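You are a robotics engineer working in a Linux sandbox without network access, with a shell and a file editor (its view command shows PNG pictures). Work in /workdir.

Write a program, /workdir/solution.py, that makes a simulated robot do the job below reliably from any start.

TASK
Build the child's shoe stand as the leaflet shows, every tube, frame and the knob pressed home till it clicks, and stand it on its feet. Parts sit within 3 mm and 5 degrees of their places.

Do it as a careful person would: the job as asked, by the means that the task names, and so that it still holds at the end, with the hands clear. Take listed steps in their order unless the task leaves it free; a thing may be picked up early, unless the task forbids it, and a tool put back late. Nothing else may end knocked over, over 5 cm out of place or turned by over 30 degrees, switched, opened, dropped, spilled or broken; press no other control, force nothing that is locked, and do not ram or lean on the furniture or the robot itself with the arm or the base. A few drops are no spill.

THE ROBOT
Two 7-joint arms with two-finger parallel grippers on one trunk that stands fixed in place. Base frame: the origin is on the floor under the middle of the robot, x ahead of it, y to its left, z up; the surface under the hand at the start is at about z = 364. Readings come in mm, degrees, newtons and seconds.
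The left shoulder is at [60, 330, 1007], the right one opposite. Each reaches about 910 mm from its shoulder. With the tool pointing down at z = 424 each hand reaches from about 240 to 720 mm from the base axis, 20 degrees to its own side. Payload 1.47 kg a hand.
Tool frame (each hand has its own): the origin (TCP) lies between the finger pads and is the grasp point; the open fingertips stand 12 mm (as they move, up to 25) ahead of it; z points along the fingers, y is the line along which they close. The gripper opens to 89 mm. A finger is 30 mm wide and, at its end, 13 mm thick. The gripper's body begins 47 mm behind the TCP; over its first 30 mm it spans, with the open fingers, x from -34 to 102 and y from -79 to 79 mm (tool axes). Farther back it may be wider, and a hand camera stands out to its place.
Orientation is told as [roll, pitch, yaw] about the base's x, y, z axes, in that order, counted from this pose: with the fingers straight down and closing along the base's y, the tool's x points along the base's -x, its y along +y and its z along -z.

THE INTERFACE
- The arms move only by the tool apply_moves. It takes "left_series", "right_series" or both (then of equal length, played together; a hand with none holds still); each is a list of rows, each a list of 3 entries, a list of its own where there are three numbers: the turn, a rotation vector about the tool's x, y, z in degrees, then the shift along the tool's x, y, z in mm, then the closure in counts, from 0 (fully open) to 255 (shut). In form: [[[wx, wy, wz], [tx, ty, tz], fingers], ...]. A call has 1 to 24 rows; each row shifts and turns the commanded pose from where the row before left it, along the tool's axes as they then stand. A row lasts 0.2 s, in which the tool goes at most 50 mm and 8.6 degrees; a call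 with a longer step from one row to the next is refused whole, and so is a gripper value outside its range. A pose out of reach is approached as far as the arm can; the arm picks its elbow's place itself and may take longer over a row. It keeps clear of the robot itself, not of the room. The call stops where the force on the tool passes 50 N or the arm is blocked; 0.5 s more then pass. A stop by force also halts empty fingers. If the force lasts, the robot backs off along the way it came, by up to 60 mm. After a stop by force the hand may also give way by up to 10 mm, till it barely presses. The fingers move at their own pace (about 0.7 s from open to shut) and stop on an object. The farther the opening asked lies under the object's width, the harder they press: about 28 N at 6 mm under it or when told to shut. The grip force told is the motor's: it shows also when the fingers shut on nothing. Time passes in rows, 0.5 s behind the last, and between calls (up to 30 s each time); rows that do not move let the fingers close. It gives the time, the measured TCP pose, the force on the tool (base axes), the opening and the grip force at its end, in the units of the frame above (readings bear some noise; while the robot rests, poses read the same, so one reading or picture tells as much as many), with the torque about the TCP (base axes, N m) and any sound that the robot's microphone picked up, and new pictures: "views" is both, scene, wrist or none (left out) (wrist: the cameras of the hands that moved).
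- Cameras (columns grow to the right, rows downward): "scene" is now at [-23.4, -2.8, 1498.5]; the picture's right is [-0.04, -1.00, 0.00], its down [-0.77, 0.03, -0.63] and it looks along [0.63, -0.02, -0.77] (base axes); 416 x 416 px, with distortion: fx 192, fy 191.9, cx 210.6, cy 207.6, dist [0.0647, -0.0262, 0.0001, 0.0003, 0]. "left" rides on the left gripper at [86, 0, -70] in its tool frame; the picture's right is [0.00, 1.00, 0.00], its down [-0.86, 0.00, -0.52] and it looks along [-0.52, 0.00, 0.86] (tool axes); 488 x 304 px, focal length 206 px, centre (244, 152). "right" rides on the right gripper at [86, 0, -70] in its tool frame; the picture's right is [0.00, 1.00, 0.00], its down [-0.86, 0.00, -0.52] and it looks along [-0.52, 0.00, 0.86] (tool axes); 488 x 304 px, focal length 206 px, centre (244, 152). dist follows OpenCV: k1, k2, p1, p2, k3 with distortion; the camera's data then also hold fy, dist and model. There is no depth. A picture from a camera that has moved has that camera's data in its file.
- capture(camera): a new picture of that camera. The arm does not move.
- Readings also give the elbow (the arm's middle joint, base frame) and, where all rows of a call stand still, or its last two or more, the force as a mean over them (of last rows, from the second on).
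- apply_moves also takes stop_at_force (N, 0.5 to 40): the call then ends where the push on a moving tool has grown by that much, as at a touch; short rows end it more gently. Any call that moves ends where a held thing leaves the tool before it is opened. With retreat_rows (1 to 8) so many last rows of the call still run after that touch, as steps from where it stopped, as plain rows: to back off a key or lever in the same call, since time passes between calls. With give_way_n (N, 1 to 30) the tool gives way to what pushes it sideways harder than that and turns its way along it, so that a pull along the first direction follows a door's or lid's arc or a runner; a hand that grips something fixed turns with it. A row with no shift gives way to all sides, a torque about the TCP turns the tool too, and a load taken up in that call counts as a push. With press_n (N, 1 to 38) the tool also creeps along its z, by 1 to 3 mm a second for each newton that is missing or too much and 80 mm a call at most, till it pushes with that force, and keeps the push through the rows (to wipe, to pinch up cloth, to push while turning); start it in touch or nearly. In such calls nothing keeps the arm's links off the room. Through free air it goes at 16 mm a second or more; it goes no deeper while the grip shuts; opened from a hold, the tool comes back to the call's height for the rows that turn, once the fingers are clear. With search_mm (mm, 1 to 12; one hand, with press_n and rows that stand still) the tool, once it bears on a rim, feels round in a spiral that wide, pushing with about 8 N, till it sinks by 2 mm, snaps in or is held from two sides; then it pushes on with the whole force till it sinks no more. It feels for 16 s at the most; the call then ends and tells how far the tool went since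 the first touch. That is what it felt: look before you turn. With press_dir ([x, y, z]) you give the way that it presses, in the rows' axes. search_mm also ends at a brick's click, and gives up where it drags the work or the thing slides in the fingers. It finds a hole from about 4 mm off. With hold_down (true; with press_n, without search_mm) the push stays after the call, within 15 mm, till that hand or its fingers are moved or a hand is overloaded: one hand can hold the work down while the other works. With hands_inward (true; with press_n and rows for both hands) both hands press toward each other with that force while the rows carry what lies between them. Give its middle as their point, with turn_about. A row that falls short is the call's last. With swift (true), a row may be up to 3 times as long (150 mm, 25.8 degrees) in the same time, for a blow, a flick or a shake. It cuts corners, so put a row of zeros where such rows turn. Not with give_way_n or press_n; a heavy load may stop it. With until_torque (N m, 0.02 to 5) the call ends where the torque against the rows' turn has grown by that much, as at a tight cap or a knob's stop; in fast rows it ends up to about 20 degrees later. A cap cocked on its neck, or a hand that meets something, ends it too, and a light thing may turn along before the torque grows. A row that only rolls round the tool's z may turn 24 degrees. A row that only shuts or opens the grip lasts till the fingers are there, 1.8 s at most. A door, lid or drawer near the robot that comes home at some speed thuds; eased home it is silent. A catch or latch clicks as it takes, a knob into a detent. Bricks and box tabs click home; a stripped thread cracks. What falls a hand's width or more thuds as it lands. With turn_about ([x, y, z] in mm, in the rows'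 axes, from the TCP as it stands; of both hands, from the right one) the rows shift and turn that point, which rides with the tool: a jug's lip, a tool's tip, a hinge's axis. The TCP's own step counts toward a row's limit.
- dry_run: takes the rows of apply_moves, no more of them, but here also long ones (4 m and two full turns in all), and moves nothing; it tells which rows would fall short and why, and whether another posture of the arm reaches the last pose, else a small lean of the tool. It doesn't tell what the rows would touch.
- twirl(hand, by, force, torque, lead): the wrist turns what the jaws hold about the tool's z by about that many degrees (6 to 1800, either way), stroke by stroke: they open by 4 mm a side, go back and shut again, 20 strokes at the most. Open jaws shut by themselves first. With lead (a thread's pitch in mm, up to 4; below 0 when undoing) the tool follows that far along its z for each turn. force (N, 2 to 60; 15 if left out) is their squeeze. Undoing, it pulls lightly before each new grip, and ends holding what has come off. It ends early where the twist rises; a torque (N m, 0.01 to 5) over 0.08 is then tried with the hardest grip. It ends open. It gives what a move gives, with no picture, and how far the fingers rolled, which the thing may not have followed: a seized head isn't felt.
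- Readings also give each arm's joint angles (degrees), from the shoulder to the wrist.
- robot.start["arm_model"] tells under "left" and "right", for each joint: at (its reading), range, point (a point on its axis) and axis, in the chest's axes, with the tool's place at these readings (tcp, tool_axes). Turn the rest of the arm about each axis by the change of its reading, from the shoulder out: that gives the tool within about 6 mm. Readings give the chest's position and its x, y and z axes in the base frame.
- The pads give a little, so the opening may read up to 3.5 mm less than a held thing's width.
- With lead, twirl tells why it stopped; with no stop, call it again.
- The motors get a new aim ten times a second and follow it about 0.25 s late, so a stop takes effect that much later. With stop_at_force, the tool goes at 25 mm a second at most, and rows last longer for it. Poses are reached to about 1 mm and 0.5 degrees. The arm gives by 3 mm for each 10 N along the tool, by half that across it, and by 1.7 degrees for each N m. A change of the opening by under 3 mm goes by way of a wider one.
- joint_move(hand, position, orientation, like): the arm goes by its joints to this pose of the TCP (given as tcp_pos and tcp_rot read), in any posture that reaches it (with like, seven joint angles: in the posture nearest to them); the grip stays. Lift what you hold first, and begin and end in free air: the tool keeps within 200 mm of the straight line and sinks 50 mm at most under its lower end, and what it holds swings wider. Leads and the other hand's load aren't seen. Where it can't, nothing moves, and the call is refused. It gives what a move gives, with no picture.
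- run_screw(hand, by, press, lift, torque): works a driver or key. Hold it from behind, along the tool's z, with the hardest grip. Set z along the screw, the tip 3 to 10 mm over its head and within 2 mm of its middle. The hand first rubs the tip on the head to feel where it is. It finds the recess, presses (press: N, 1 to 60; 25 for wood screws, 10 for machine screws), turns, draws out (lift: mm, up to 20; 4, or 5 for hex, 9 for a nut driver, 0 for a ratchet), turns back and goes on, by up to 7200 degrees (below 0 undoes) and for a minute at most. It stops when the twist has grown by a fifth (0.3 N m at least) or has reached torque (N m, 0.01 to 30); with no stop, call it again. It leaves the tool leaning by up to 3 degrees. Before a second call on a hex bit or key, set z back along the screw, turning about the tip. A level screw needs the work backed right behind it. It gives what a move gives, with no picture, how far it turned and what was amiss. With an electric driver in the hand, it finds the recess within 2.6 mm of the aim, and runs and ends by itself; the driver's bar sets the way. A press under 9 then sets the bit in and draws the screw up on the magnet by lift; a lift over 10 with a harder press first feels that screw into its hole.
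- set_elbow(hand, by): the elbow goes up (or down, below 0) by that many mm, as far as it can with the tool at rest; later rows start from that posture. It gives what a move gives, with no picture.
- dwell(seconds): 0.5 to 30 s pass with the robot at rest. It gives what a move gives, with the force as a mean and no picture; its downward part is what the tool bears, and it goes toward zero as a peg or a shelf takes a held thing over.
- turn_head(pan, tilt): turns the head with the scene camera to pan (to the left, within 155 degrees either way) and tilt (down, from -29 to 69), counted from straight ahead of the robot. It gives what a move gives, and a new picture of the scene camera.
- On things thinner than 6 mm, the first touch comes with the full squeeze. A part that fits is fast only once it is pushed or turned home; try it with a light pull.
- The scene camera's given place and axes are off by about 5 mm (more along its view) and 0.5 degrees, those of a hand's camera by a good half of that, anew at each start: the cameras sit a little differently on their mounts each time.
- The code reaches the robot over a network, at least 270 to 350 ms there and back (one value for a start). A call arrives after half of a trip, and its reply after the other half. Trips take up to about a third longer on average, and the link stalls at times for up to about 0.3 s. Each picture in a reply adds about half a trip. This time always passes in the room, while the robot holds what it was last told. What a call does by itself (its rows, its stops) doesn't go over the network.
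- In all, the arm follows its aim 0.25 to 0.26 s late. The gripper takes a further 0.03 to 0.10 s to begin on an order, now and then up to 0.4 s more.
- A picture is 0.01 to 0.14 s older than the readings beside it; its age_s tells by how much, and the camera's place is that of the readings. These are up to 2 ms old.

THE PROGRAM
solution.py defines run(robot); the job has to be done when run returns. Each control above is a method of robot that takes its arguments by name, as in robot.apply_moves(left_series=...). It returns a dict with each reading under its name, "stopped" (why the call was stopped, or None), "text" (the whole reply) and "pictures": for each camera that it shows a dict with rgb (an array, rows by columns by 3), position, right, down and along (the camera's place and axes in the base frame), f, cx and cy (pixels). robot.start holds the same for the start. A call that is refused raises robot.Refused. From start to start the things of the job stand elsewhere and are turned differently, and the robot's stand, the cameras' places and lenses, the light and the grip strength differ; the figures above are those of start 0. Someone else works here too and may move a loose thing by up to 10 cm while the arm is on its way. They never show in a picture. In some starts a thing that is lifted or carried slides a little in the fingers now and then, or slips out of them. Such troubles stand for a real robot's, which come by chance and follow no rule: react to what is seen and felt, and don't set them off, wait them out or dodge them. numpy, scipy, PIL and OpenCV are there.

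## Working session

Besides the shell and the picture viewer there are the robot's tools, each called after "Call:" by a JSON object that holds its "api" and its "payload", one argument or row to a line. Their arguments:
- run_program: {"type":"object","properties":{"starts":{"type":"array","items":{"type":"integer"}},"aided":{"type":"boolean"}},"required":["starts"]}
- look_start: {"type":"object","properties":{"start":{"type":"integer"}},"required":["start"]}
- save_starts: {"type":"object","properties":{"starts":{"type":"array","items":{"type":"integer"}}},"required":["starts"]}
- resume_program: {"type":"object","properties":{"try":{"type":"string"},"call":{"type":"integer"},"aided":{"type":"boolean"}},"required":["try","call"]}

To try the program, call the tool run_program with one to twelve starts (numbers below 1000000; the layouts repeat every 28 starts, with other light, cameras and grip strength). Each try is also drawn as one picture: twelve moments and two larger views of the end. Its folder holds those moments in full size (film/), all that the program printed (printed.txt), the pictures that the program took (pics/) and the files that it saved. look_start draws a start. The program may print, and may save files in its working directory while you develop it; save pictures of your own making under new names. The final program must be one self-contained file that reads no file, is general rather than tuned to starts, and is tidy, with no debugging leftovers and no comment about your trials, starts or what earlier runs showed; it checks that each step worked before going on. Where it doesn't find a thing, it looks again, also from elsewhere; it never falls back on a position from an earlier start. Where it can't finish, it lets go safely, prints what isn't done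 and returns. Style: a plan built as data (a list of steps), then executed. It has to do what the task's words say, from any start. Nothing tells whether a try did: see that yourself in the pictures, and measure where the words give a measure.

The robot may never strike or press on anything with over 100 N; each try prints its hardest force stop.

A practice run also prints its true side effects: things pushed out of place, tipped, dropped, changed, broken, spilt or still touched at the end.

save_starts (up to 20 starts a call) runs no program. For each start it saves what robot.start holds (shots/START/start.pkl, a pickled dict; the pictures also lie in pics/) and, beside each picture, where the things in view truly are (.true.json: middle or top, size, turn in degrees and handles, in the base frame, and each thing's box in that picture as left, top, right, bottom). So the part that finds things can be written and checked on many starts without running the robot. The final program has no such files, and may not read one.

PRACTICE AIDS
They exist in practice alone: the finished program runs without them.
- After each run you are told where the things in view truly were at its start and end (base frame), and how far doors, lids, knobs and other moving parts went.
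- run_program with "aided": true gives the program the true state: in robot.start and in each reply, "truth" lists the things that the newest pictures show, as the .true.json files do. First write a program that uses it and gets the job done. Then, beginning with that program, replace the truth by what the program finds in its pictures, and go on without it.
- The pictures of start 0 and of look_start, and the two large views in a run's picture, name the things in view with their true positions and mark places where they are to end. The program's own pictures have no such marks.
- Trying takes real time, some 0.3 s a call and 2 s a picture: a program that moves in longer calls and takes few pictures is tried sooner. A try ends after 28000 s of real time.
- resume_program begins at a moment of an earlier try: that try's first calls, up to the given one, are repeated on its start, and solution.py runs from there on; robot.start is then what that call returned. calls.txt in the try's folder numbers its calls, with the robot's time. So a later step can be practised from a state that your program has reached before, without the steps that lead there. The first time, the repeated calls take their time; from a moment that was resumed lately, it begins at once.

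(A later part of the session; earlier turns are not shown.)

View /workdir/dev/m.png

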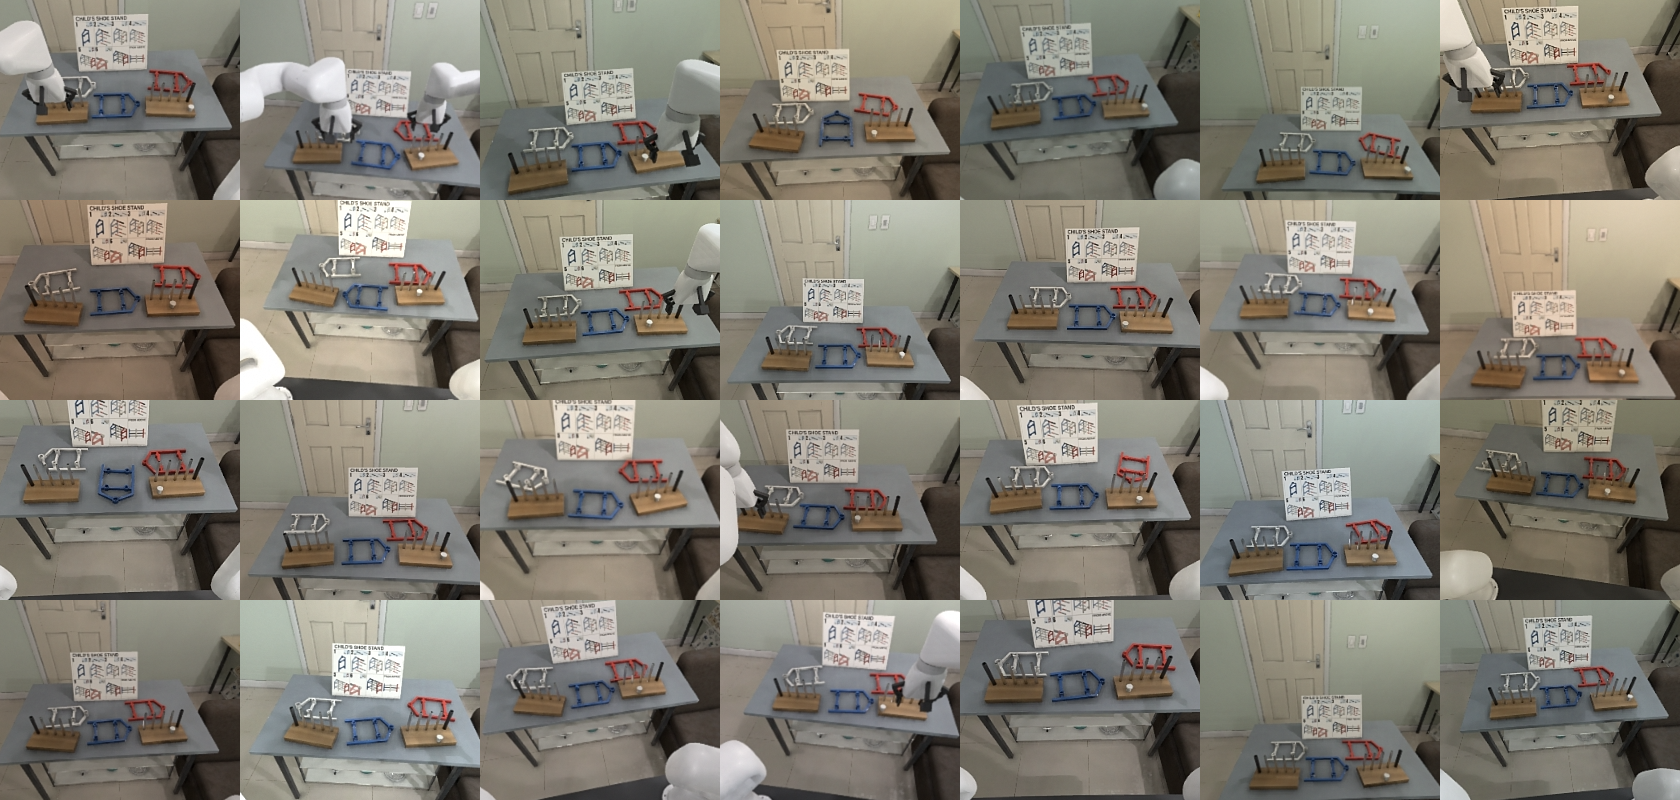

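```bash
cd /workdir; cat > dev/geo.py <<'E'
import numpy as np, cv2, pickle, json
def ray(p,u,v):
    K=np.array([[p['f'],0,p['cx']],[0,p.get('fy',p['f']),p['cy']],[0,0,1]])
    d=p.get('dist',np.zeros(5))
    x,y=cv2.undistortPoints(np.array([[[u,v]]],float),K,np.array(d,float))[0,0]
    return np.array(p['right'])*x+np.array(p['down'])*y+np.array(p['along'])
def hit(p,u,v,z):
    r=ray(p,u,v); o=np.array(p['position']); return o+r*(z-o[2])/r[2]
E
cd dev; python3 -c "
from geo import *
d=pickle.load(open('../shots/0/start.pkl','rb'));p=d['pictures']['scene']
cv2.imwrite('a.png',cv2.resize(p['rgb'][90:250,90:330,::-1],None,fx=5,fy=5,interpolation=cv2.INTER_CUBIC))
for u,v in [(168,160),(238,160),(90,222),(322,218),(120,155),(300,150)]: print(hit(p,u,v,740))
"
```

```text
[999.91243966 232.17407933 740.        ]
[ 984.80154347 -213.33381463  740.        ]
[530.84988027 547.47307547 740.        ]
[ 514.91152656 -557.60889263  740.        ]
[1058.70761854  544.40468444  740.        ]
[1071.41502893 -634.59386047  740.        ]
```

View /workdir/dev/a.png

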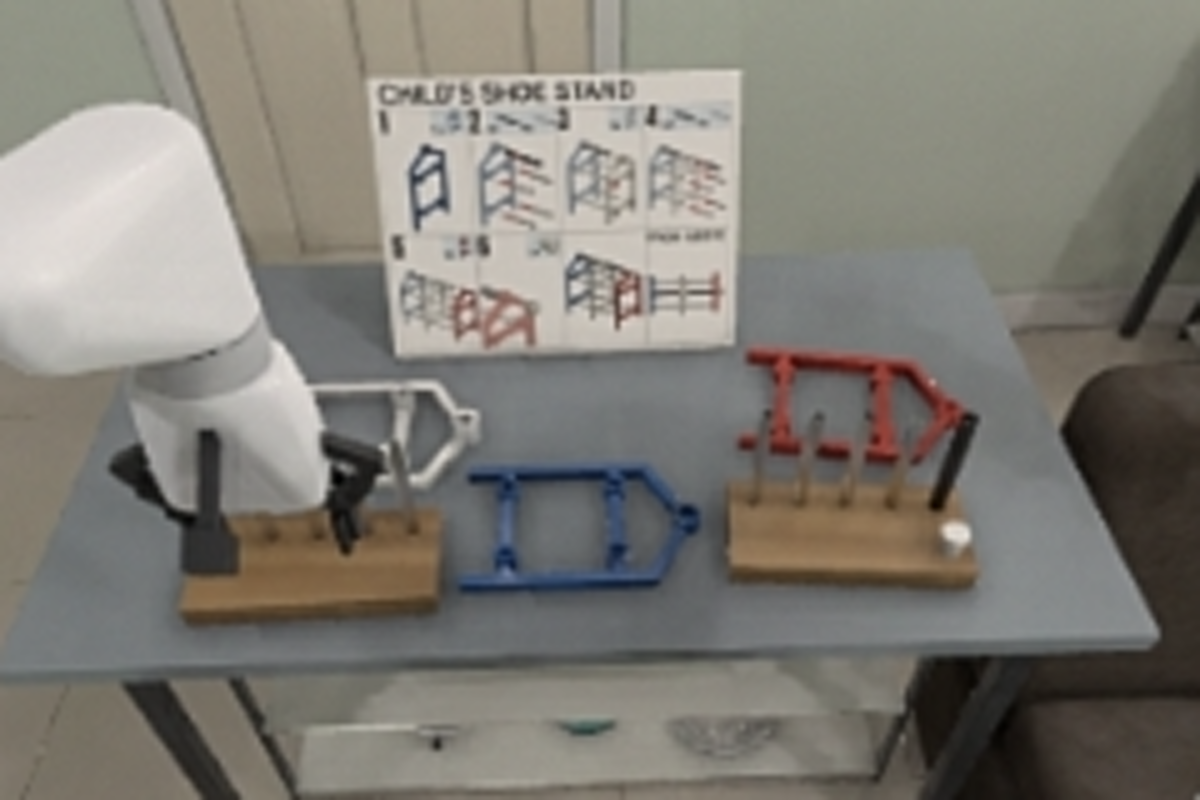

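```bash
cd /workdir; cat > dev/base.py <<'E'
import numpy as np, cv2, pickle, time
from scipy.spatial.transform import Rotation as Rot
R0=np.diag([-1.,1.,-1.])
def rpy(r,p,y): return Rot.from_euler('xyz',[r,p,y],degrees=True).as_matrix()@R0
def to_rpy(R): return Rot.from_matrix(R@R0).as_euler('xyz',degrees=True)
class Bot:
    def __init__(s,robot):
        s.r=robot; s.last=robot.start; s.grip={'left':0,'right':0}; s.log=[]
    def pose(s,h): return np.array(s.last[h+'_tcp_pos'],float), rpy(*s.last[h+'_tcp_rot'])
    def rows(s,h,p1,R1,step=45,ang=8):
        p,R=s.pose(h); p1=np.array(p1,float)
        w=Rot.from_matrix(R.T@R1).as_rotvec(degrees=True)
        n=max(1,int(np.ceil(max(np.linalg.norm(p1-p)/step,np.linalg.norm(w)/ang))))
        out=[]
        for i in range(n):
            out.append([list(w/n),list(R.T@(p1-p)/n),s.grip[h]])
            R=R@Rot.from_rotvec(w/n,degrees=True).as_matrix()
        return out
    def call(s,h,rows,**k):
        for i in range(0,len(rows),24):
            kk=dict(k)
            if i+24<len(rows): kk.pop('views',None)
            s.last=s.r.apply_moves(**{h+'_series':[[[float(x) for x in a],[float(x) for x in b],int(c)] for a,b,c in rows[i:i+24]]},**kk)
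            s.log.append(s.last)
            if s.last['stopped']: print('stopped',s.last['stopped']); break
        return s.last
    def move(s,h,p,R,step=45,**k):
        r=s.call(h,s.rows(h,p,R,step),**k)
        q,Q=s.pose(h)
        print(h,np.round(p),'err',np.round(q-p,1),np.round(Rot.from_matrix(Q@R.T).as_rotvec(degrees=True),1),r[h+'_joint angles'],r['clock'],r[h+'_force'])
        return r
    def cap(s,c):
        r=s.r.capture(camera=c); s.log.append(r); return r
    def save(s): pickle.dump(s.log,open('log.pkl','wb'))
E
cat dev/base.py > solution.py; cat >> solution.py <<'E'
def run(robot):
    b=Bot(robot)
    b.move('left',[600,218,1050],rpy(0,-30,0))
    r=b.move('left',[850,130,1000],rpy(0,-65,0),views='wrist'); print(r['text']); print(r.keys())
    for y,z in [(130,980),(20,980),(20,900),(130,900)]:
        b.move('left',[940,y,z],rpy(0,-55,0),views='wrist')
    b.move('left',[700,300,1050],rpy(0,-20,0),views='wrist')
    b.move('right',[600,-300,1050],rpy(0,-30,0),views='wrist')
    b.move('right',[850,-130,1000],rpy(0,-65,0))
    for y,z in [(-110,980),(-110,900)]:
        b.move('right',[940,y,z],rpy(0,-55,0),views='wrist')
    b.move('right',[800,-250,1000],rpy(0,-30,0),views='wrist')
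    b.save()
E
```

```text
(no output)
```

Call:
{"api": "run_program", "payload": {
  "starts": [0],
  "aided": true
}}

```text
start 0: the program ran to its end; ended at 28 s after 12 calls; force stops 0; side effects: none; picture: runs/004_start0/film.png
truly, at the start (base frame, mm): blue side frame middle [671.0, 3.0, 750.0], turned -90.0 degrees; shelf tube middle [651.0, 175.0, 815.0], turned -88.0 degrees; shelf tube middle [650.0, 222.0, 815.0], turned -88.0 degrees; shelf tube middle [648.0, 269.0, 815.0], turned -88.0 degrees; shelf tube middle [647.0, 316.0, 815.0], turned -88.0 degrees; handrail tube middle [646.0, 363.0, 815.0], turned -88.0 degrees; white middle frame middle [820.0, 243.0, 755.0], turned -90.0 degrees; shelf tube middle [678.0, -177.0, 815.0], turned -95.0 degrees; shelf tube middle [674.0, -223.0, 815.0], turned -95.0 degrees; shelf tube middle [671.0, -270.0, 815.0], turned -95.0 degrees; shelf tube middle [667.0, -317.0, 815.0], turned -95.0 degrees; handrail tube middle [663.0, -364.0, 815.0], turned -95.0 degrees; red side frame middle [844.0, -315.0, 755.0], turned -101.0 degrees; hanging knob middle [600.0, -360.0, 782.0], turned -34.0 degrees; parts board middle [619.0, 268.0, 753.0], turned -88.0 degrees
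truly, at the end (base frame, mm): blue side frame middle [671.0, 3.0, 750.0], turned -90.0 degrees; shelf tube middle [651.0, 175.0, 815.0], turned -88.0 degrees; shelf tube middle [650.0, 222.0, 815.0], turned -88.0 degrees; shelf tube middle [648.0, 269.0, 815.0], turned -88.0 degrees; shelf tube middle [647.0, 316.0, 815.0], turned -88.0 degrees; handrail tube middle [646.0, 363.0, 815.0], turned -88.0 degrees; white middle frame middle [820.0, 243.0, 755.0], turned -90.0 degrees; shelf tube middle [671.0, -270.0, 815.0], turned -95.0 degrees; red side frame middle [844.0, -315.0, 755.0], turned -101.0 degrees; parts board middle [641.0, -268.0, 753.0], turned -95.0 degrees; parts board middle [619.0, 268.0, 753.0], turned -88.0 degrees; leaflet middle [1063.0, 18.0, 873.0], turned -89.0 degrees
3.9
left_tcp_pos: [851.1, 131.0, 1000.2]
left_tcp_rot: [-0.2, -65.3, 0.1]
left_force: [0.6, 0.4, 1.0]
left_ft_torque: [0.03, 0.04, -0.01]
left_opening: 88.7
left_gripper_force: 0.1
left_joint angles: [41.2, 49.9, -37.9, 82.4, 1.5, -7.3, -150.2]
left_elbow: [268.0, 187.8, 1166.0]
right_tcp_pos: [508.9, -762.1, 988.6]
right_tcp_rot: [0.0, 0.0, 0.0]
right_force: [0.1, -0.2, 0.1]
right_ft_torque: [0.0, 0.0, 0.01]
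right_opening: 89.0
right_gripper_force: 0.1
right_joint angles: [-41.0, 31.0, -4.2, 71.1, 2.2, 77.9, 134.9]
right_elbow: [202.0, -458.7, 1231.8]
left joints allow a turn about the tool's z of: [80.0, -360.0]
chest position: [0.0, -0.1, 1006.9]
chest axes: [[1.0, -0.0001, 0.0001], [0.0001, 1.0, 0.0], [-0.0001, 0.0, 1.0]]
head pan, tilt: [-2.0, 50.6]
dict_keys(['stopped', 'text', 'clock', 'left_tcp_pos', 'left_tcp_rot', 'left_force', 'left_ft_torque', 'left_opening', 'left_gripper_force', 'left_joint angles', 'left_elbow', 'right_tcp_pos', 'right_tcp_rot', 'right_force', 'right_ft_torque', 'right_opening', 'right_gripper_force', 'right_joint angles', 'right_elbow', "left joints allow a turn about the tool's z of", 'chest position', 'chest axes', 'head pan, tilt', 'truth', 'pictures'])
left [940 130 980] err [-12.7  -0.8   5.7] [-0.1 -1.3  0.1] [18.9, 74.7, -19.8, 24.1, -0.5, 28.1, -156.2] 6.4 [0.1, 0.0, -0.1]
left [940  20 980] err [-12.5 108.2   4.4] [-0.1 -1.3  0.1] [19.0, 74.9, -19.8, 23.9, -0.5, 28.1, -156.0] 8.5 [-0.1, -0.1, 0.1]
left [940  20 900] err [-12.9 105.2  81.1] [-0.1 -1.4  0.1] [19.1, 75.5, -20.1, 23.5, -0.7, 28.0, -155.6] 9.7 [-0.3, 0.7, -0.1]
left [940 130 900] err [-11.7  -2.2  61.6] [-0.1 -0.9 -0.5] [18.4, 77.7, -19.5, 22.1, -0.3, 27.4, -156.4] 11.7 [0.2, 0.0, -0.3]
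left [ 700  300 1050] err [ 1.   0.3 -1.2] [-0.3 -0.   0.4] [2.9, 16.9, 0.0, 88.7, -1.1, 54.4, -176.2] 15.2 [1.6, 0.3, -0.1]
right [ 600 -300 1050] err [1.7 0.2 0.6] [-0.1 -0.1  0. ] [-41.1, -11.1, 42.7, 123.5, 10.4, 34.9, 176.0] 18.7 [-0.2, 0.0, 0.0]
right [ 850 -130 1000] err [-0.5 -2.6  1.1] [-0.1  0.1  0.1] [-131.7, -56.1, 136.5, 75.3, 61.5, -1.2, 158.0] 22.0 [0.1, -1.3, -0.2]
right [ 940 -110  980] err [-34.3  -9.3   8. ] [ 0.2 -3.9 -0.3] [-137.7, -79.7, 104.6, 46.5, 76.7, 28.0, 175.4] 23.5 [-0.4, -0.5, -1.1]
right [ 940 -110  900] err [-32.3  -4.8  78.8] [ 0.3 -3.5  0.4] [-138.1, -85.2, 93.2, 44.2, 88.8, 32.7, 175.1] 25.5 [1.3, 0.4, 0.1]
right [ 800 -250 1000] err [0.3 0.9 0.9] [-0.1 -0.1 -0.3] [-130.4, -68.0, 91.1, 70.9, 80.4, 68.2, 156.3] 27.7 [-0.5, -0.4, -0.3]
```

```bash
cd /workdir; ls -R runs/004_start0; cat runs/004_start0/calls.txt | cut -c1-250; head -30 runs/004_start0/printed.txt
```

```text
runs/004_start0:
calls.txt
film
film.png
log.pkl
pics
printed.txt
solution.py

runs/004_start0/film:
00_0s.png
01_0s.png
02_7s.png
03_7s.png
04_16s.png
05_16s.png
06_22s.png
07_22s.png
08_28s.png
09_28s.png
10_28s.png
11_28s.png

runs/004_start0/pics:
000_left.json
000_left.png
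000_right.json
000_right.png
000_scene.json
000_scene.png
002_left.json
002_left.png
003_left.json
003_left.png
005_left.json
005_left.png
006_left.json
006_left.png
007_left.json
007_left.png
008_left.json
008_left.png
010_right.json
010_right.png
013_right.json
013_right.png
014_right.json
014_right.png
015_right.json
015_right.png
1 1.5 s apply_moves
2 3.9 s apply_moves
3 6.4 s apply_moves
4 8.5 s apply_moves
5 9.7 s apply_moves
6 11.7 s apply_moves
7 15.2 s apply_moves
8 18.7 s apply_moves
9 22.0 s apply_moves
10 23.5 s apply_moves
11 25.5 s apply_moves
12 27.7 s apply_moves
left [ 600  218 1050] err [ 0.2 -0.7  0.4] [0.1 0.4 0.1] [83.6, -14.2, -65.5, 119.2, -32.0, 41.5, -144.8] 1.5 [0.0, 0.0, 0.5]
left [ 850  130 1000] err [1.1 1.  0.2] [-0.1 -0.3 -0.1] [41.2, 49.9, -37.9, 82.4, 1.5, -7.3, -150.2] 3.9 [0.6, 0.4, 1.0]
clock: 3.9
left_tcp_pos: [851.1, 131.0, 1000.2]
left_tcp_rot: [-0.2, -65.3, 0.1]
left_force: [0.6, 0.4, 1.0]
left_ft_torque: [0.03, 0.04, -0.01]
left_opening: 88.7
left_gripper_force: 0.1
left_joint angles: [41.2, 49.9, -37.9, 82.4, 1.5, -7.3, -150.2]
left_elbow: [268.0, 187.8, 1166.0]
right_tcp_pos: [508.9, -762.1, 988.6]
right_tcp_rot: [0.0, 0.0, 0.0]
right_force: [0.1, -0.2, 0.1]
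right_ft_torque: [0.0, 0.0, 0.01]
right_opening: 89.0
right_gripper_force: 0.1
right_joint angles: [-41.0, 31.0, -4.2, 71.1, 2.2, 77.9, 134.9]
right_elbow: [202.0, -458.7, 1231.8]
left joints allow a turn about the tool's z of: [80.0, -360.0]
chest position: [0.0, -0.1, 1006.9]
chest axes: [[1.0, -0.0001, 0.0001], [0.0001, 1.0, 0.0], [-0.0001, 0.0, 1.0]]
head pan, tilt: [-2.0, 50.6]
dict_keys(['stopped', 'text', 'clock', 'left_tcp_pos', 'left_tcp_rot', 'left_force', 'left_ft_torque', 'left_opening', 'left_gripper_force', 'left_joint angles', 'left_elbow', 'right_tcp_pos', 'right_tcp_rot', 'right_force', 'right_ft_torque', 'right_opening', 'right_gripper_force', 'right_joint angles', 'right_elbow', "left joints allow a turn about the tool's z of", 'chest position', 'chest axes', 'head pan, tilt', 'truth', 'pictures'])
left [940 130 980] err [-12.7  -0.8   5.7] [-0.1 -1.3  0.1] [18.9, 74.7, -19.8, 24.1, -0.5, 28.1, -156.2] 6.4 [0.1, 0.0, -0.1]
left [940  20 980] err [-12.5 108.2   4.4] [-0.1 -1.3  0.1] [19.0, 74.9, -19.8, 23.9, -0.5, 28.1, -156.0] 8.5 [-0.1, -0.1, 0.1]
left [940  20 900] err [-12.9 105.2  81.1] [-0.1 -1.4  0.1] [19.1, 75.5, -20.1, 23.5, -0.7, 28.0, -155.6] 9.7 [-0.3, 0.7, -0.1]
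left [940 130 900] err [-11.7  -2.2  61.6] [-0.1 -0.9 -0.5] [18.4, 77.7, -19.5, 22.1, -0.3, 27.4, -156.4] 11.7 [0.2, 0.0, -0.3]
left [ 700  300 1050] err [ 1.   0.3 -1.2] [-0.3 -0.   0.4] [2.9, 16.9, 0.0, 88.7, -1.1, 54.4, -176.2] 15.2 [1.6, 0.3, -0.1]
right [ 600 -300 1050] err [1.7 0.2 0.6] [-0.1 -0.1  0. ] [-41.1, -11.1, 42.7, 123.5, 10.4, 34.9, 176.0] 18.7 [-0.2, 0.0, 0.0]
```

View /workdir/runs/004_start0/film.png

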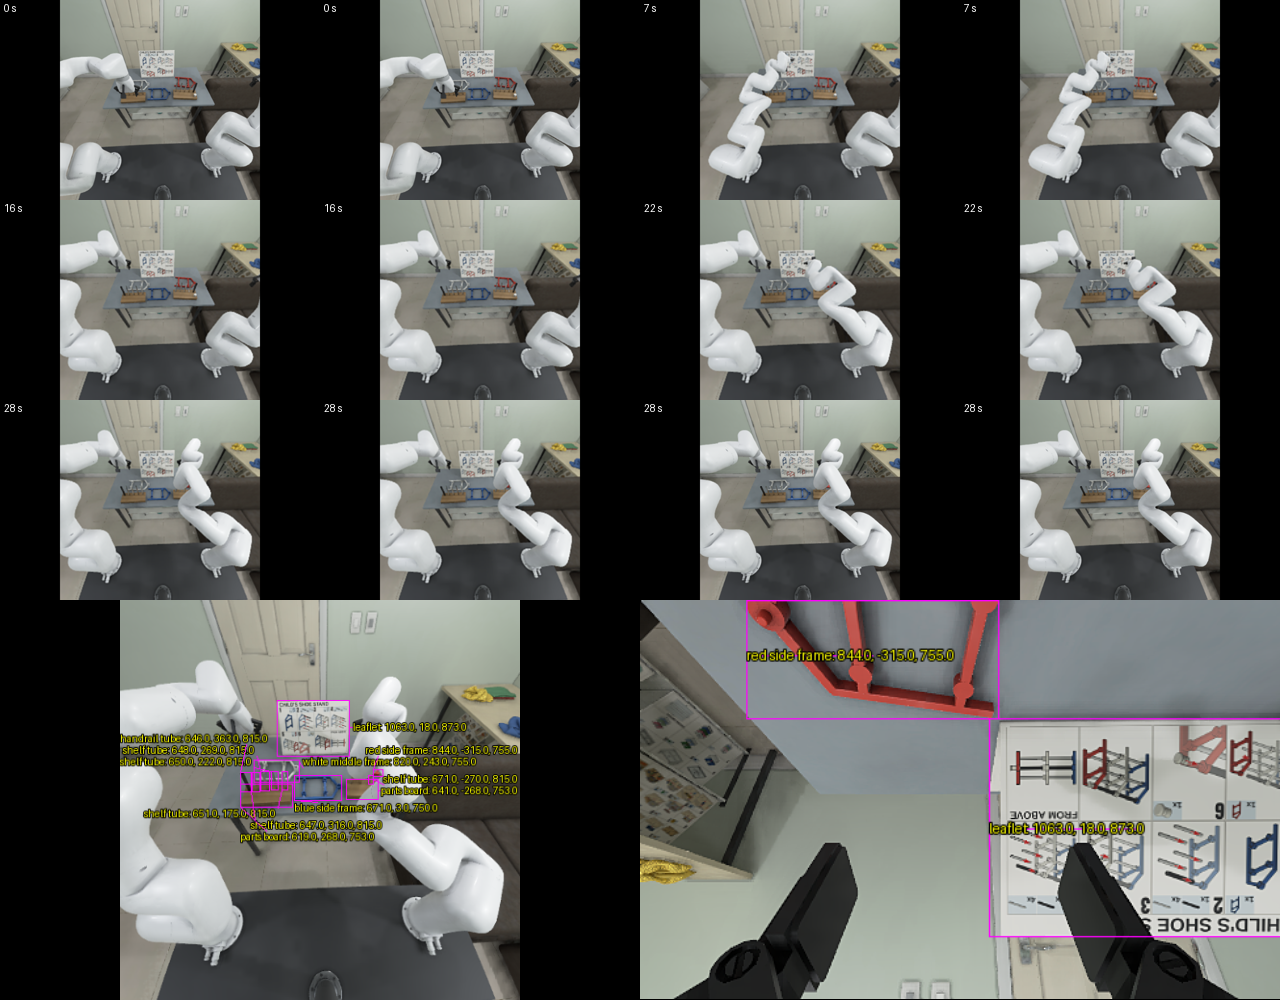

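```bash
cd /workdir; cat > dev/show.py <<'E'
import sys,cv2,numpy as np
# show.py out scale cols files...
out,sc,cols=sys.argv[1],float(sys.argv[2]),int(sys.argv[3])
ims=[]
for f in sys.argv[4:]:
    im=cv2.imread(f)
    if 'scene' not in f and 'film' not in f: im=im[::-1,::-1]
    im=cv2.resize(im,None,fx=sc,fy=sc,interpolation=cv2.INTER_CUBIC)
    cv2.putText(im,f.split('/')[-1],(3,12),0,0.45,(0,255,255),1); ims.append(im)
H=max(i.shape[0] for i in ims);W=max(i.shape[1] for i in ims)
ims=[np.pad(i,((0,H-i.shape[0]),(0,W-i.shape[1]),(0,0))) for i in ims]
while len(ims)%cols: ims.append(np.zeros((H,W,3),np.uint8))
cv2.imwrite(out,np.vstack([np.hstack(ims[i:i+cols]) for i in range(0,len(ims),cols)]))
E
P=runs/004_start0/pics; python3 dev/show.py dev/a.png 3 1 $P/007_left.png;  python3 dev/show.py dev/b.png 3 1 $P/014_right.png
```

```text
(no output)
```

View /workdir/dev/a.png

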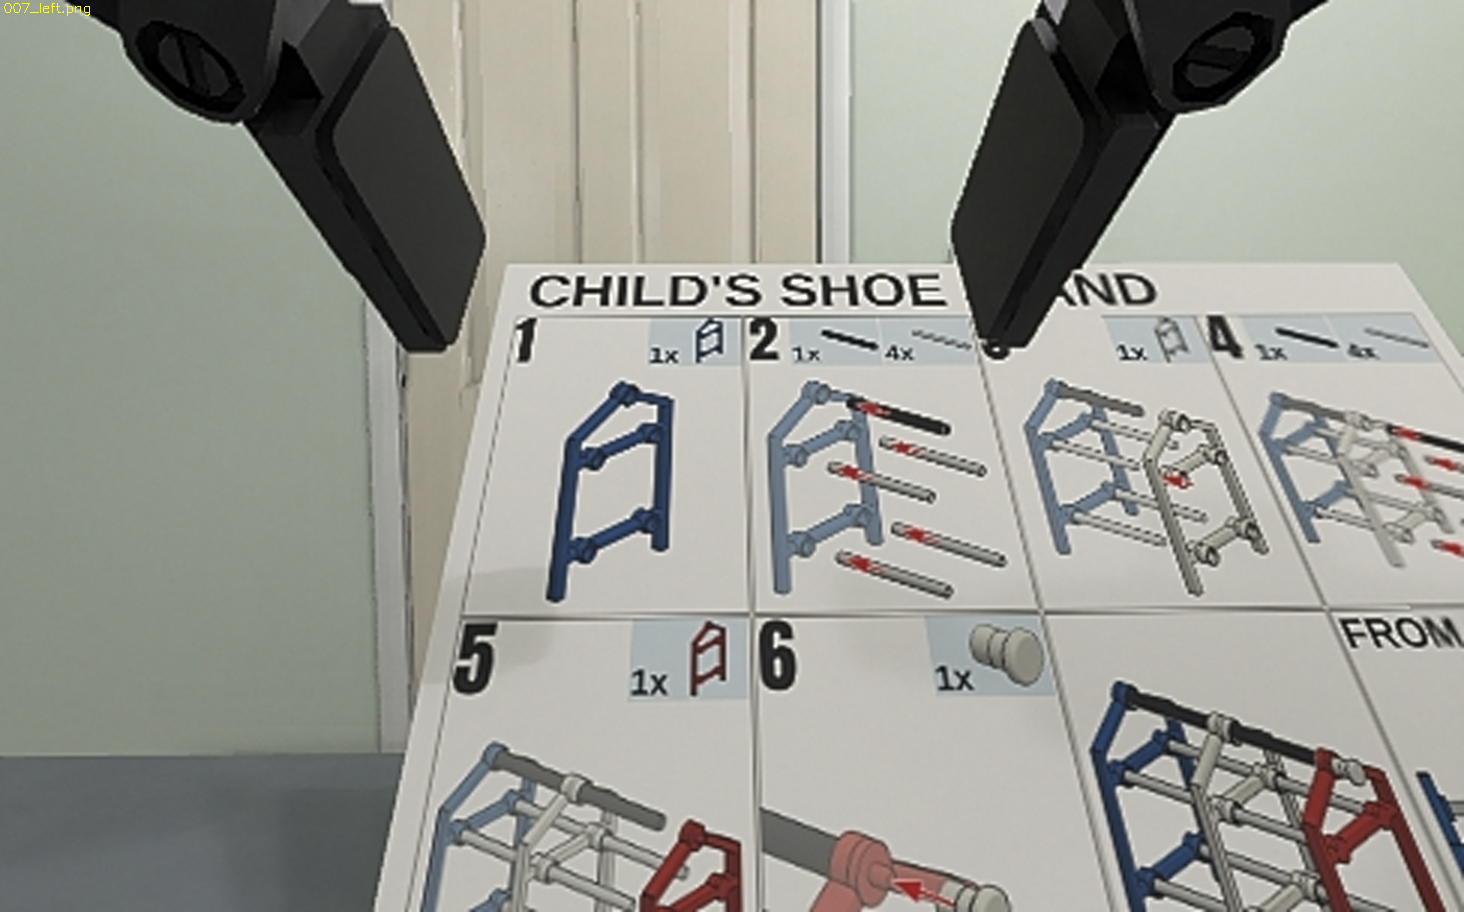

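View /workdir/dev/b.png

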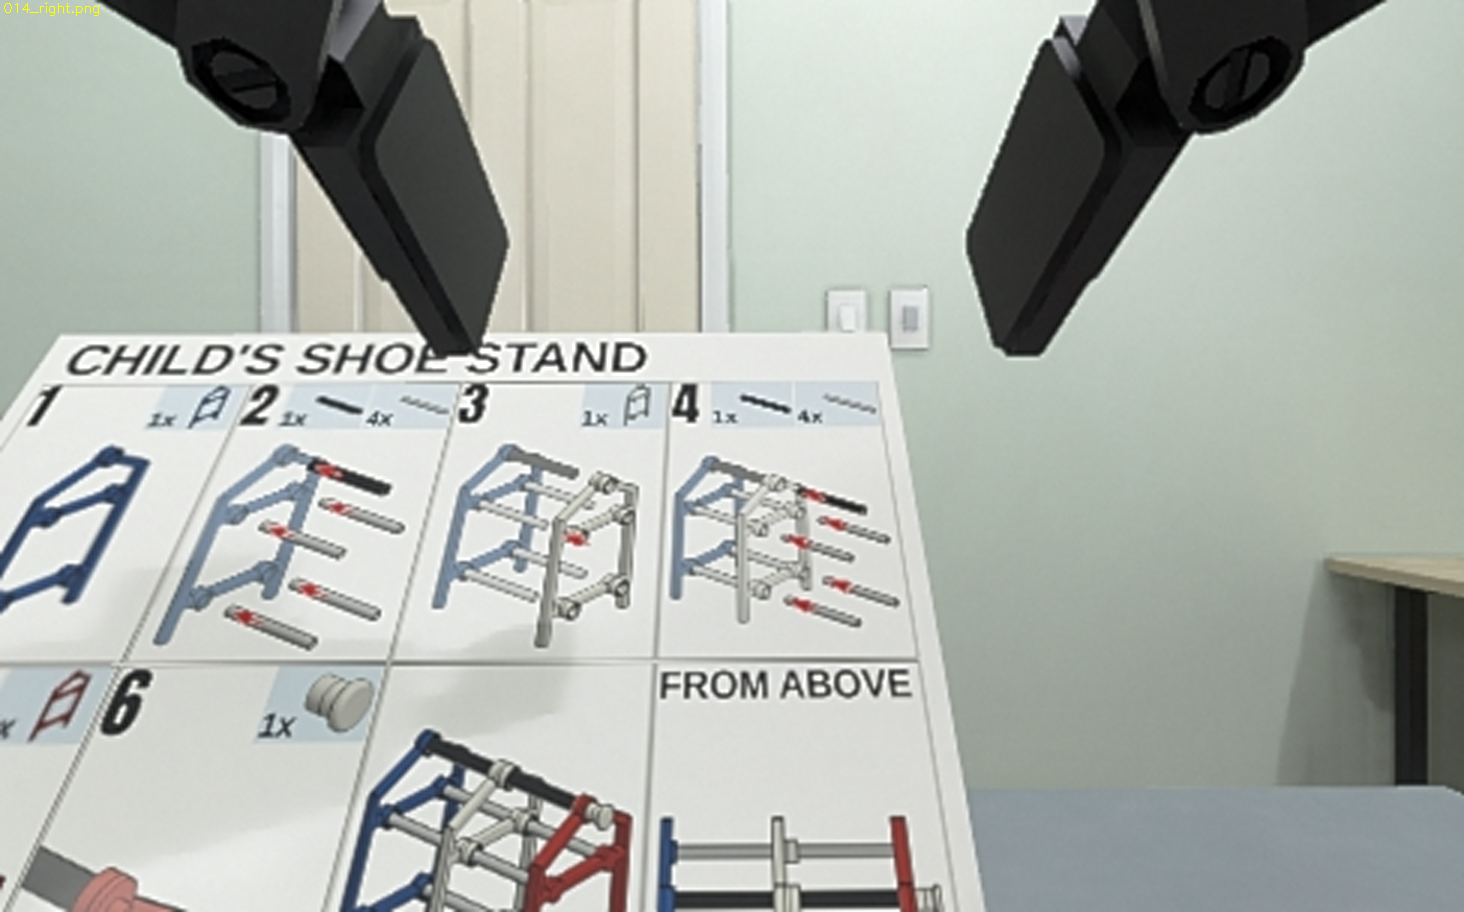

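```bash
cd /workdir; cat dev/base.py > solution.py; cat >> solution.py <<'E'
def look(b,h,target,dist,pitch,yaw=0):
    R=rpy(0,pitch,yaw); along=R@np.array([-0.5187,0,0.855]); 
    c=np.array(target,float)-along*dist
    return b.move(h,c-R@np.array([86,0,-70.]),R,views='wrist')
def run(robot):
    b=Bot(robot)
    b.move('left',[600,218,1050],rpy(0,-30,0))
    b.move('left',[850,130,1000],rpy(0,-55,0))
    b.move('left',[920,80,900],rpy(0,-50,-15),views='wrist')
    b.move('left',[900,0,900],rpy(0,-55,-30),views='wrist')
    b.move('left',[800,130,1000],rpy(0,-40,0))
    b.move('left',[840,243,830],rpy(0,-20,0),views='wrist')
    b.move('left',[780,243,930],rpy(0,-10,0),views='wrist')
    b.move('left',[700,243,980],rpy(0,0,0),views='wrist')
    b.move('left',[600,243,1000],rpy(0,15,0),views='wrist')
    b.move('left',[600,60,950],rpy(0,0,-20),views='wrist')
    b.move('left',[620,0,850],rpy(0,0,0),views='wrist')
    b.move('left',[660,0,810],rpy(0,-10,0),views='wrist')
    b.move('left',[660,-70,800],rpy(0,-15,-10),views='wrist')
    b.move('left',[600,0,820],rpy(0,-30,0),views='wrist')
    b.move('left',[560,0,1000],rpy(0,-30,0))
    b.move('left',[560,400,1050],rpy(0,-30,0))
    b.move('right',[600,-330,1050],rpy(0,-30,0))
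    b.move('right',[800,-315,950],rpy(0,-20,0),views='wrist')
    b.move('right',[840,-315,830],rpy(0,-20,0),views='wrist')
    b.move('right',[840,-400,820],rpy(0,-25,0),views='wrist')
    b.move('right',[800,-315,980],rpy(0,-20,0))
    b.move('right',[600,-315,980],rpy(0,0,0),views='wrist')
    b.move('right',[580,-350,850],rpy(0,0,0),views='wrist')
    b.move('right',[560,-350,830],rpy(0,-30,0),views='wrist')
    b.save()
E
```

```text
(no output)
```

Call:
{"api": "run_program", "payload": {
  "starts": [0],
  "aided": true
}}

```text
start 0: the program ran to its end; ended at 54 s after 24 calls; force stops 0; side effects: none; picture: runs/005_start0/film.png
truly, at the start (base frame, mm): blue side frame middle [671.0, 3.0, 750.0], turned -90.0 degrees; shelf tube middle [651.0, 175.0, 815.0], turned -88.0 degrees; shelf tube middle [650.0, 222.0, 815.0], turned -88.0 degrees; shelf tube middle [648.0, 269.0, 815.0], turned -88.0 degrees; shelf tube middle [647.0, 316.0, 815.0], turned -88.0 degrees; handrail tube middle [646.0, 363.0, 815.0], turned -88.0 degrees; white middle frame middle [820.0, 243.0, 755.0], turned -90.0 degrees; shelf tube middle [678.0, -177.0, 815.0], turned -95.0 degrees; shelf tube middle [674.0, -223.0, 815.0], turned -95.0 degrees; shelf tube middle [671.0, -270.0, 815.0], turned -95.0 degrees; shelf tube middle [667.0, -317.0, 815.0], turned -95.0 degrees; handrail tube middle [663.0, -364.0, 815.0], turned -95.0 degrees; red side frame middle [844.0, -315.0, 755.0], turned -101.0 degrees; hanging knob middle [600.0, -360.0, 782.0], turned -34.0 degrees; parts board middle [619.0, 268.0, 753.0], turned -88.0 degrees
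truly, at the end (base frame, mm): blue side frame middle [671.0, 3.0, 750.0], turned -90.0 degrees; shelf tube middle [651.0, 175.0, 815.0], turned -88.0 degrees; shelf tube middle [650.0, 222.0, 815.0], turned -88.0 degrees; shelf tube middle [648.0, 269.0, 815.0], turned -88.0 degrees; shelf tube middle [647.0, 316.0, 815.0], turned -88.0 degrees; handrail tube middle [646.0, 363.0, 815.0], turned -88.0 degrees; white middle frame middle [820.0, 243.0, 755.0], turned -90.0 degrees; shelf tube middle [678.0, -177.0, 815.0], turned -95.0 degrees; shelf tube middle [674.0, -223.0, 815.0], turned -95.0 degrees; shelf tube middle [671.0, -270.0, 815.0], turned -95.0 degrees; shelf tube middle [667.0, -317.0, 815.0], turned -95.0 degrees; handrail tube middle [663.0, -364.0, 815.0], turned -95.0 degrees; red side frame middle [844.0, -315.0, 755.0], turned -101.0 degrees; hanging knob middle [600.0, -360.0, 782.0], turned -34.0 degrees; parts board middle [641.0, -268.0, 753.0], turned -95.0 degrees; parts board middle [619.0, 268.0, 753.0], turned -88.0 degrees
.2] [ 0.2 -0.5  0. ] [13.0, 35.1, 5.1, 79.4, -28.5, 29.1, -143.4] 10.5 [1.5, -0.4, 0.5]
left [840 243 830] err [1.  2.6 0.9] [-0.3  0.  -0.2] [0.2, 63.3, 13.7, 49.4, -17.8, 48.9, -166.4] 12.4 [0.7, 0.0, 1.8]
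left [780 243 930] err [-0.2 -0.5 -1.5] [ 0.2 -0.   0. ] [-0.6, 50.4, 16.1, 52.9, -15.1, 68.4, -166.9] 14.1 [-0.4, -0.1, -0.5]
left [700 243 980] err [-1.4 -1.8  1.7] [0. 0. 0.] [-3.1, 38.1, 18.5, 62.4, -11.4, 81.1, -166.6] 15.9 [-0.4, -0.2, -0.9]
left [ 600  243 1000] err [-0.2 -1.   0.4] [-0.1  0.2  0. ] [-5.7, 30.0, 20.4, 70.7, -6.5, 95.7, -166.4] 17.9 [0.2, 0.0, 0.5]
left [600  60 950] err [1.2 2.9 0. ] [-0.3  0.1  0.1] [5.6, 29.4, 27.2, 83.3, -13.5, 70.6, -165.6] 20.7 [0.3, 0.4, 0.5]
left [620   0 850] err [0.  0.8 1.2] [ 0.2 -0.3 -0.2] [15.8, 43.8, 21.6, 75.9, -17.0, 63.3, -140.6] 22.4 [0.4, -0.3, 0.4]
left [660   0 810] err [-0.4 -1.2 -0.8] [0.1 0.2 0.3] [17.9, 47.7, 17.6, 77.5, -23.6, 49.8, -136.4] 24.0 [-0.1, 0.0, 0.0]
left [660 -70 800] err [-1.1 -0.6 -0.7] [ 0.   0.1 -0.4] [23.3, 53.2, 18.1, 71.5, -28.5, 45.9, -139.6] 25.7 [0.2, -0.1, -0.5]
left [600   0 820] err [-1.   2.7  0.4] [-0.2 -0.   0.1] [33.6, 29.8, -1.3, 109.9, -47.1, 20.5, -105.5] 27.4 [-0.4, 1.1, -0.1]
left [ 560    0 1000] err [-0.3 -3.5 -0.8] [ 0.2 -0.2  0. ] [30.1, 8.9, 8.9, 109.7, -30.9, 41.3, -121.5] 30.2 [0.0, 0.7, -0.6]
left [ 560  400 1050] err [-0.9  0.  -0.4] [ 0.2 -0.2  0. ] [36.7, -21.2, -42.5, 130.5, -18.0, 36.1, -175.7] 33.8 [-0.2, -0.3, 0.5]
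right [ 600 -330 1050] err [-2.2 -0.2  1.9] [-0.1 -0.   0. ] [-22.3, -9.7, 21.3, 124.4, 6.4, 34.8, 175.3] 37.5 [-0.4, 0.7, 0.6]
right [ 800 -315  950] err [ 1.5  0.1 -1.4] [ 0.  -0.1  0. ] [-152.0, -51.7, 131.6, 63.8, 42.8, 59.4, 162.7] 41.3 [0.2, -0.3, -1.2]
right [ 840 -315  830] err [ 1.1  0.4 -0.1] [0.  0.1 0. ] [-159.2, -68.9, 134.9, 50.3, 49.1, 54.7, 163.8] 44.1 [0.0, 0.6, 0.5]
right [ 840 -400  820] err [-2.5  0.5 -1. ] [ 0.3 -0.1  0. ] [-162.4, -66.0, 136.4, 60.5, 56.5, 45.5, 149.6] 45.6 [0.1, -1.4, 0.1]
right [ 800 -315  980] err [1.9 0.5 1.4] [-0.1 -0.   0.1] [-152.6, -51.8, 128.6, 58.9, 43.7, 65.0, 163.6] 47.8 [0.7, -0.7, -0.4]
right [ 600 -315  980] err [ 0.7 -0.4 -0.9] [ 0.   0.  -0.3] [-124.5, -26.2, 114.5, 97.3, 24.8, 72.8, 165.0] 49.8 [-0.2, 0.3, 0.6]
right [ 580 -350  850] err [-0.1 -0.1  0.3] [-0.   0.2  0.2] [-129.3, -31.7, 120.8, 112.7, 33.5, 55.0, 154.6] 51.8 [-0.2, -0.4, 0.2]
right [ 560 -350  830] err [ 0.3 -0.2  0.3] [-0.1 -0.   0.1] [-138.0, -14.3, 144.6, 137.6, 75.6, 3.6, 114.8] 53.6 [0.3, 0.1, -0.1]
```

```bash
cd /workdir; P=runs/005_start0/pics; ls $P/*.png | tr '\n' ' '; F=($(ls $P/*.png | grep -v 000_)); python3 dev/show.py dev/a.png 2 2 ${F[@]:0:4};  python3 dev/show.py dev/b.png 2 2 ${F[@]:4:6}; python3 dev/show.py dev/c.png 2 2 ${F[@]:10:7}
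```

```text
runs/005_start0/pics/000_left.png runs/005_start0/pics/000_right.png runs/005_start0/pics/000_scene.png runs/005_start0/pics/003_left.png runs/005_start0/pics/005_left.png runs/005_start0/pics/007_left.png runs/005_start0/pics/009_left.png runs/005_start0/pics/010_left.png runs/005_start0/pics/011_left.png runs/005_start0/pics/013_left.png runs/005_start0/pics/014_left.png runs/005_start0/pics/015_left.png runs/005_start0/pics/017_left.png runs/005_start0/pics/018_left.png runs/005_start0/pics/024_right.png runs/005_start0/pics/025_right.png runs/005_start0/pics/027_right.png runs/005_start0/pics/029_right.png runs/005_start0/pics/031_right.png runs/005_start0/pics/032_right.png 
```

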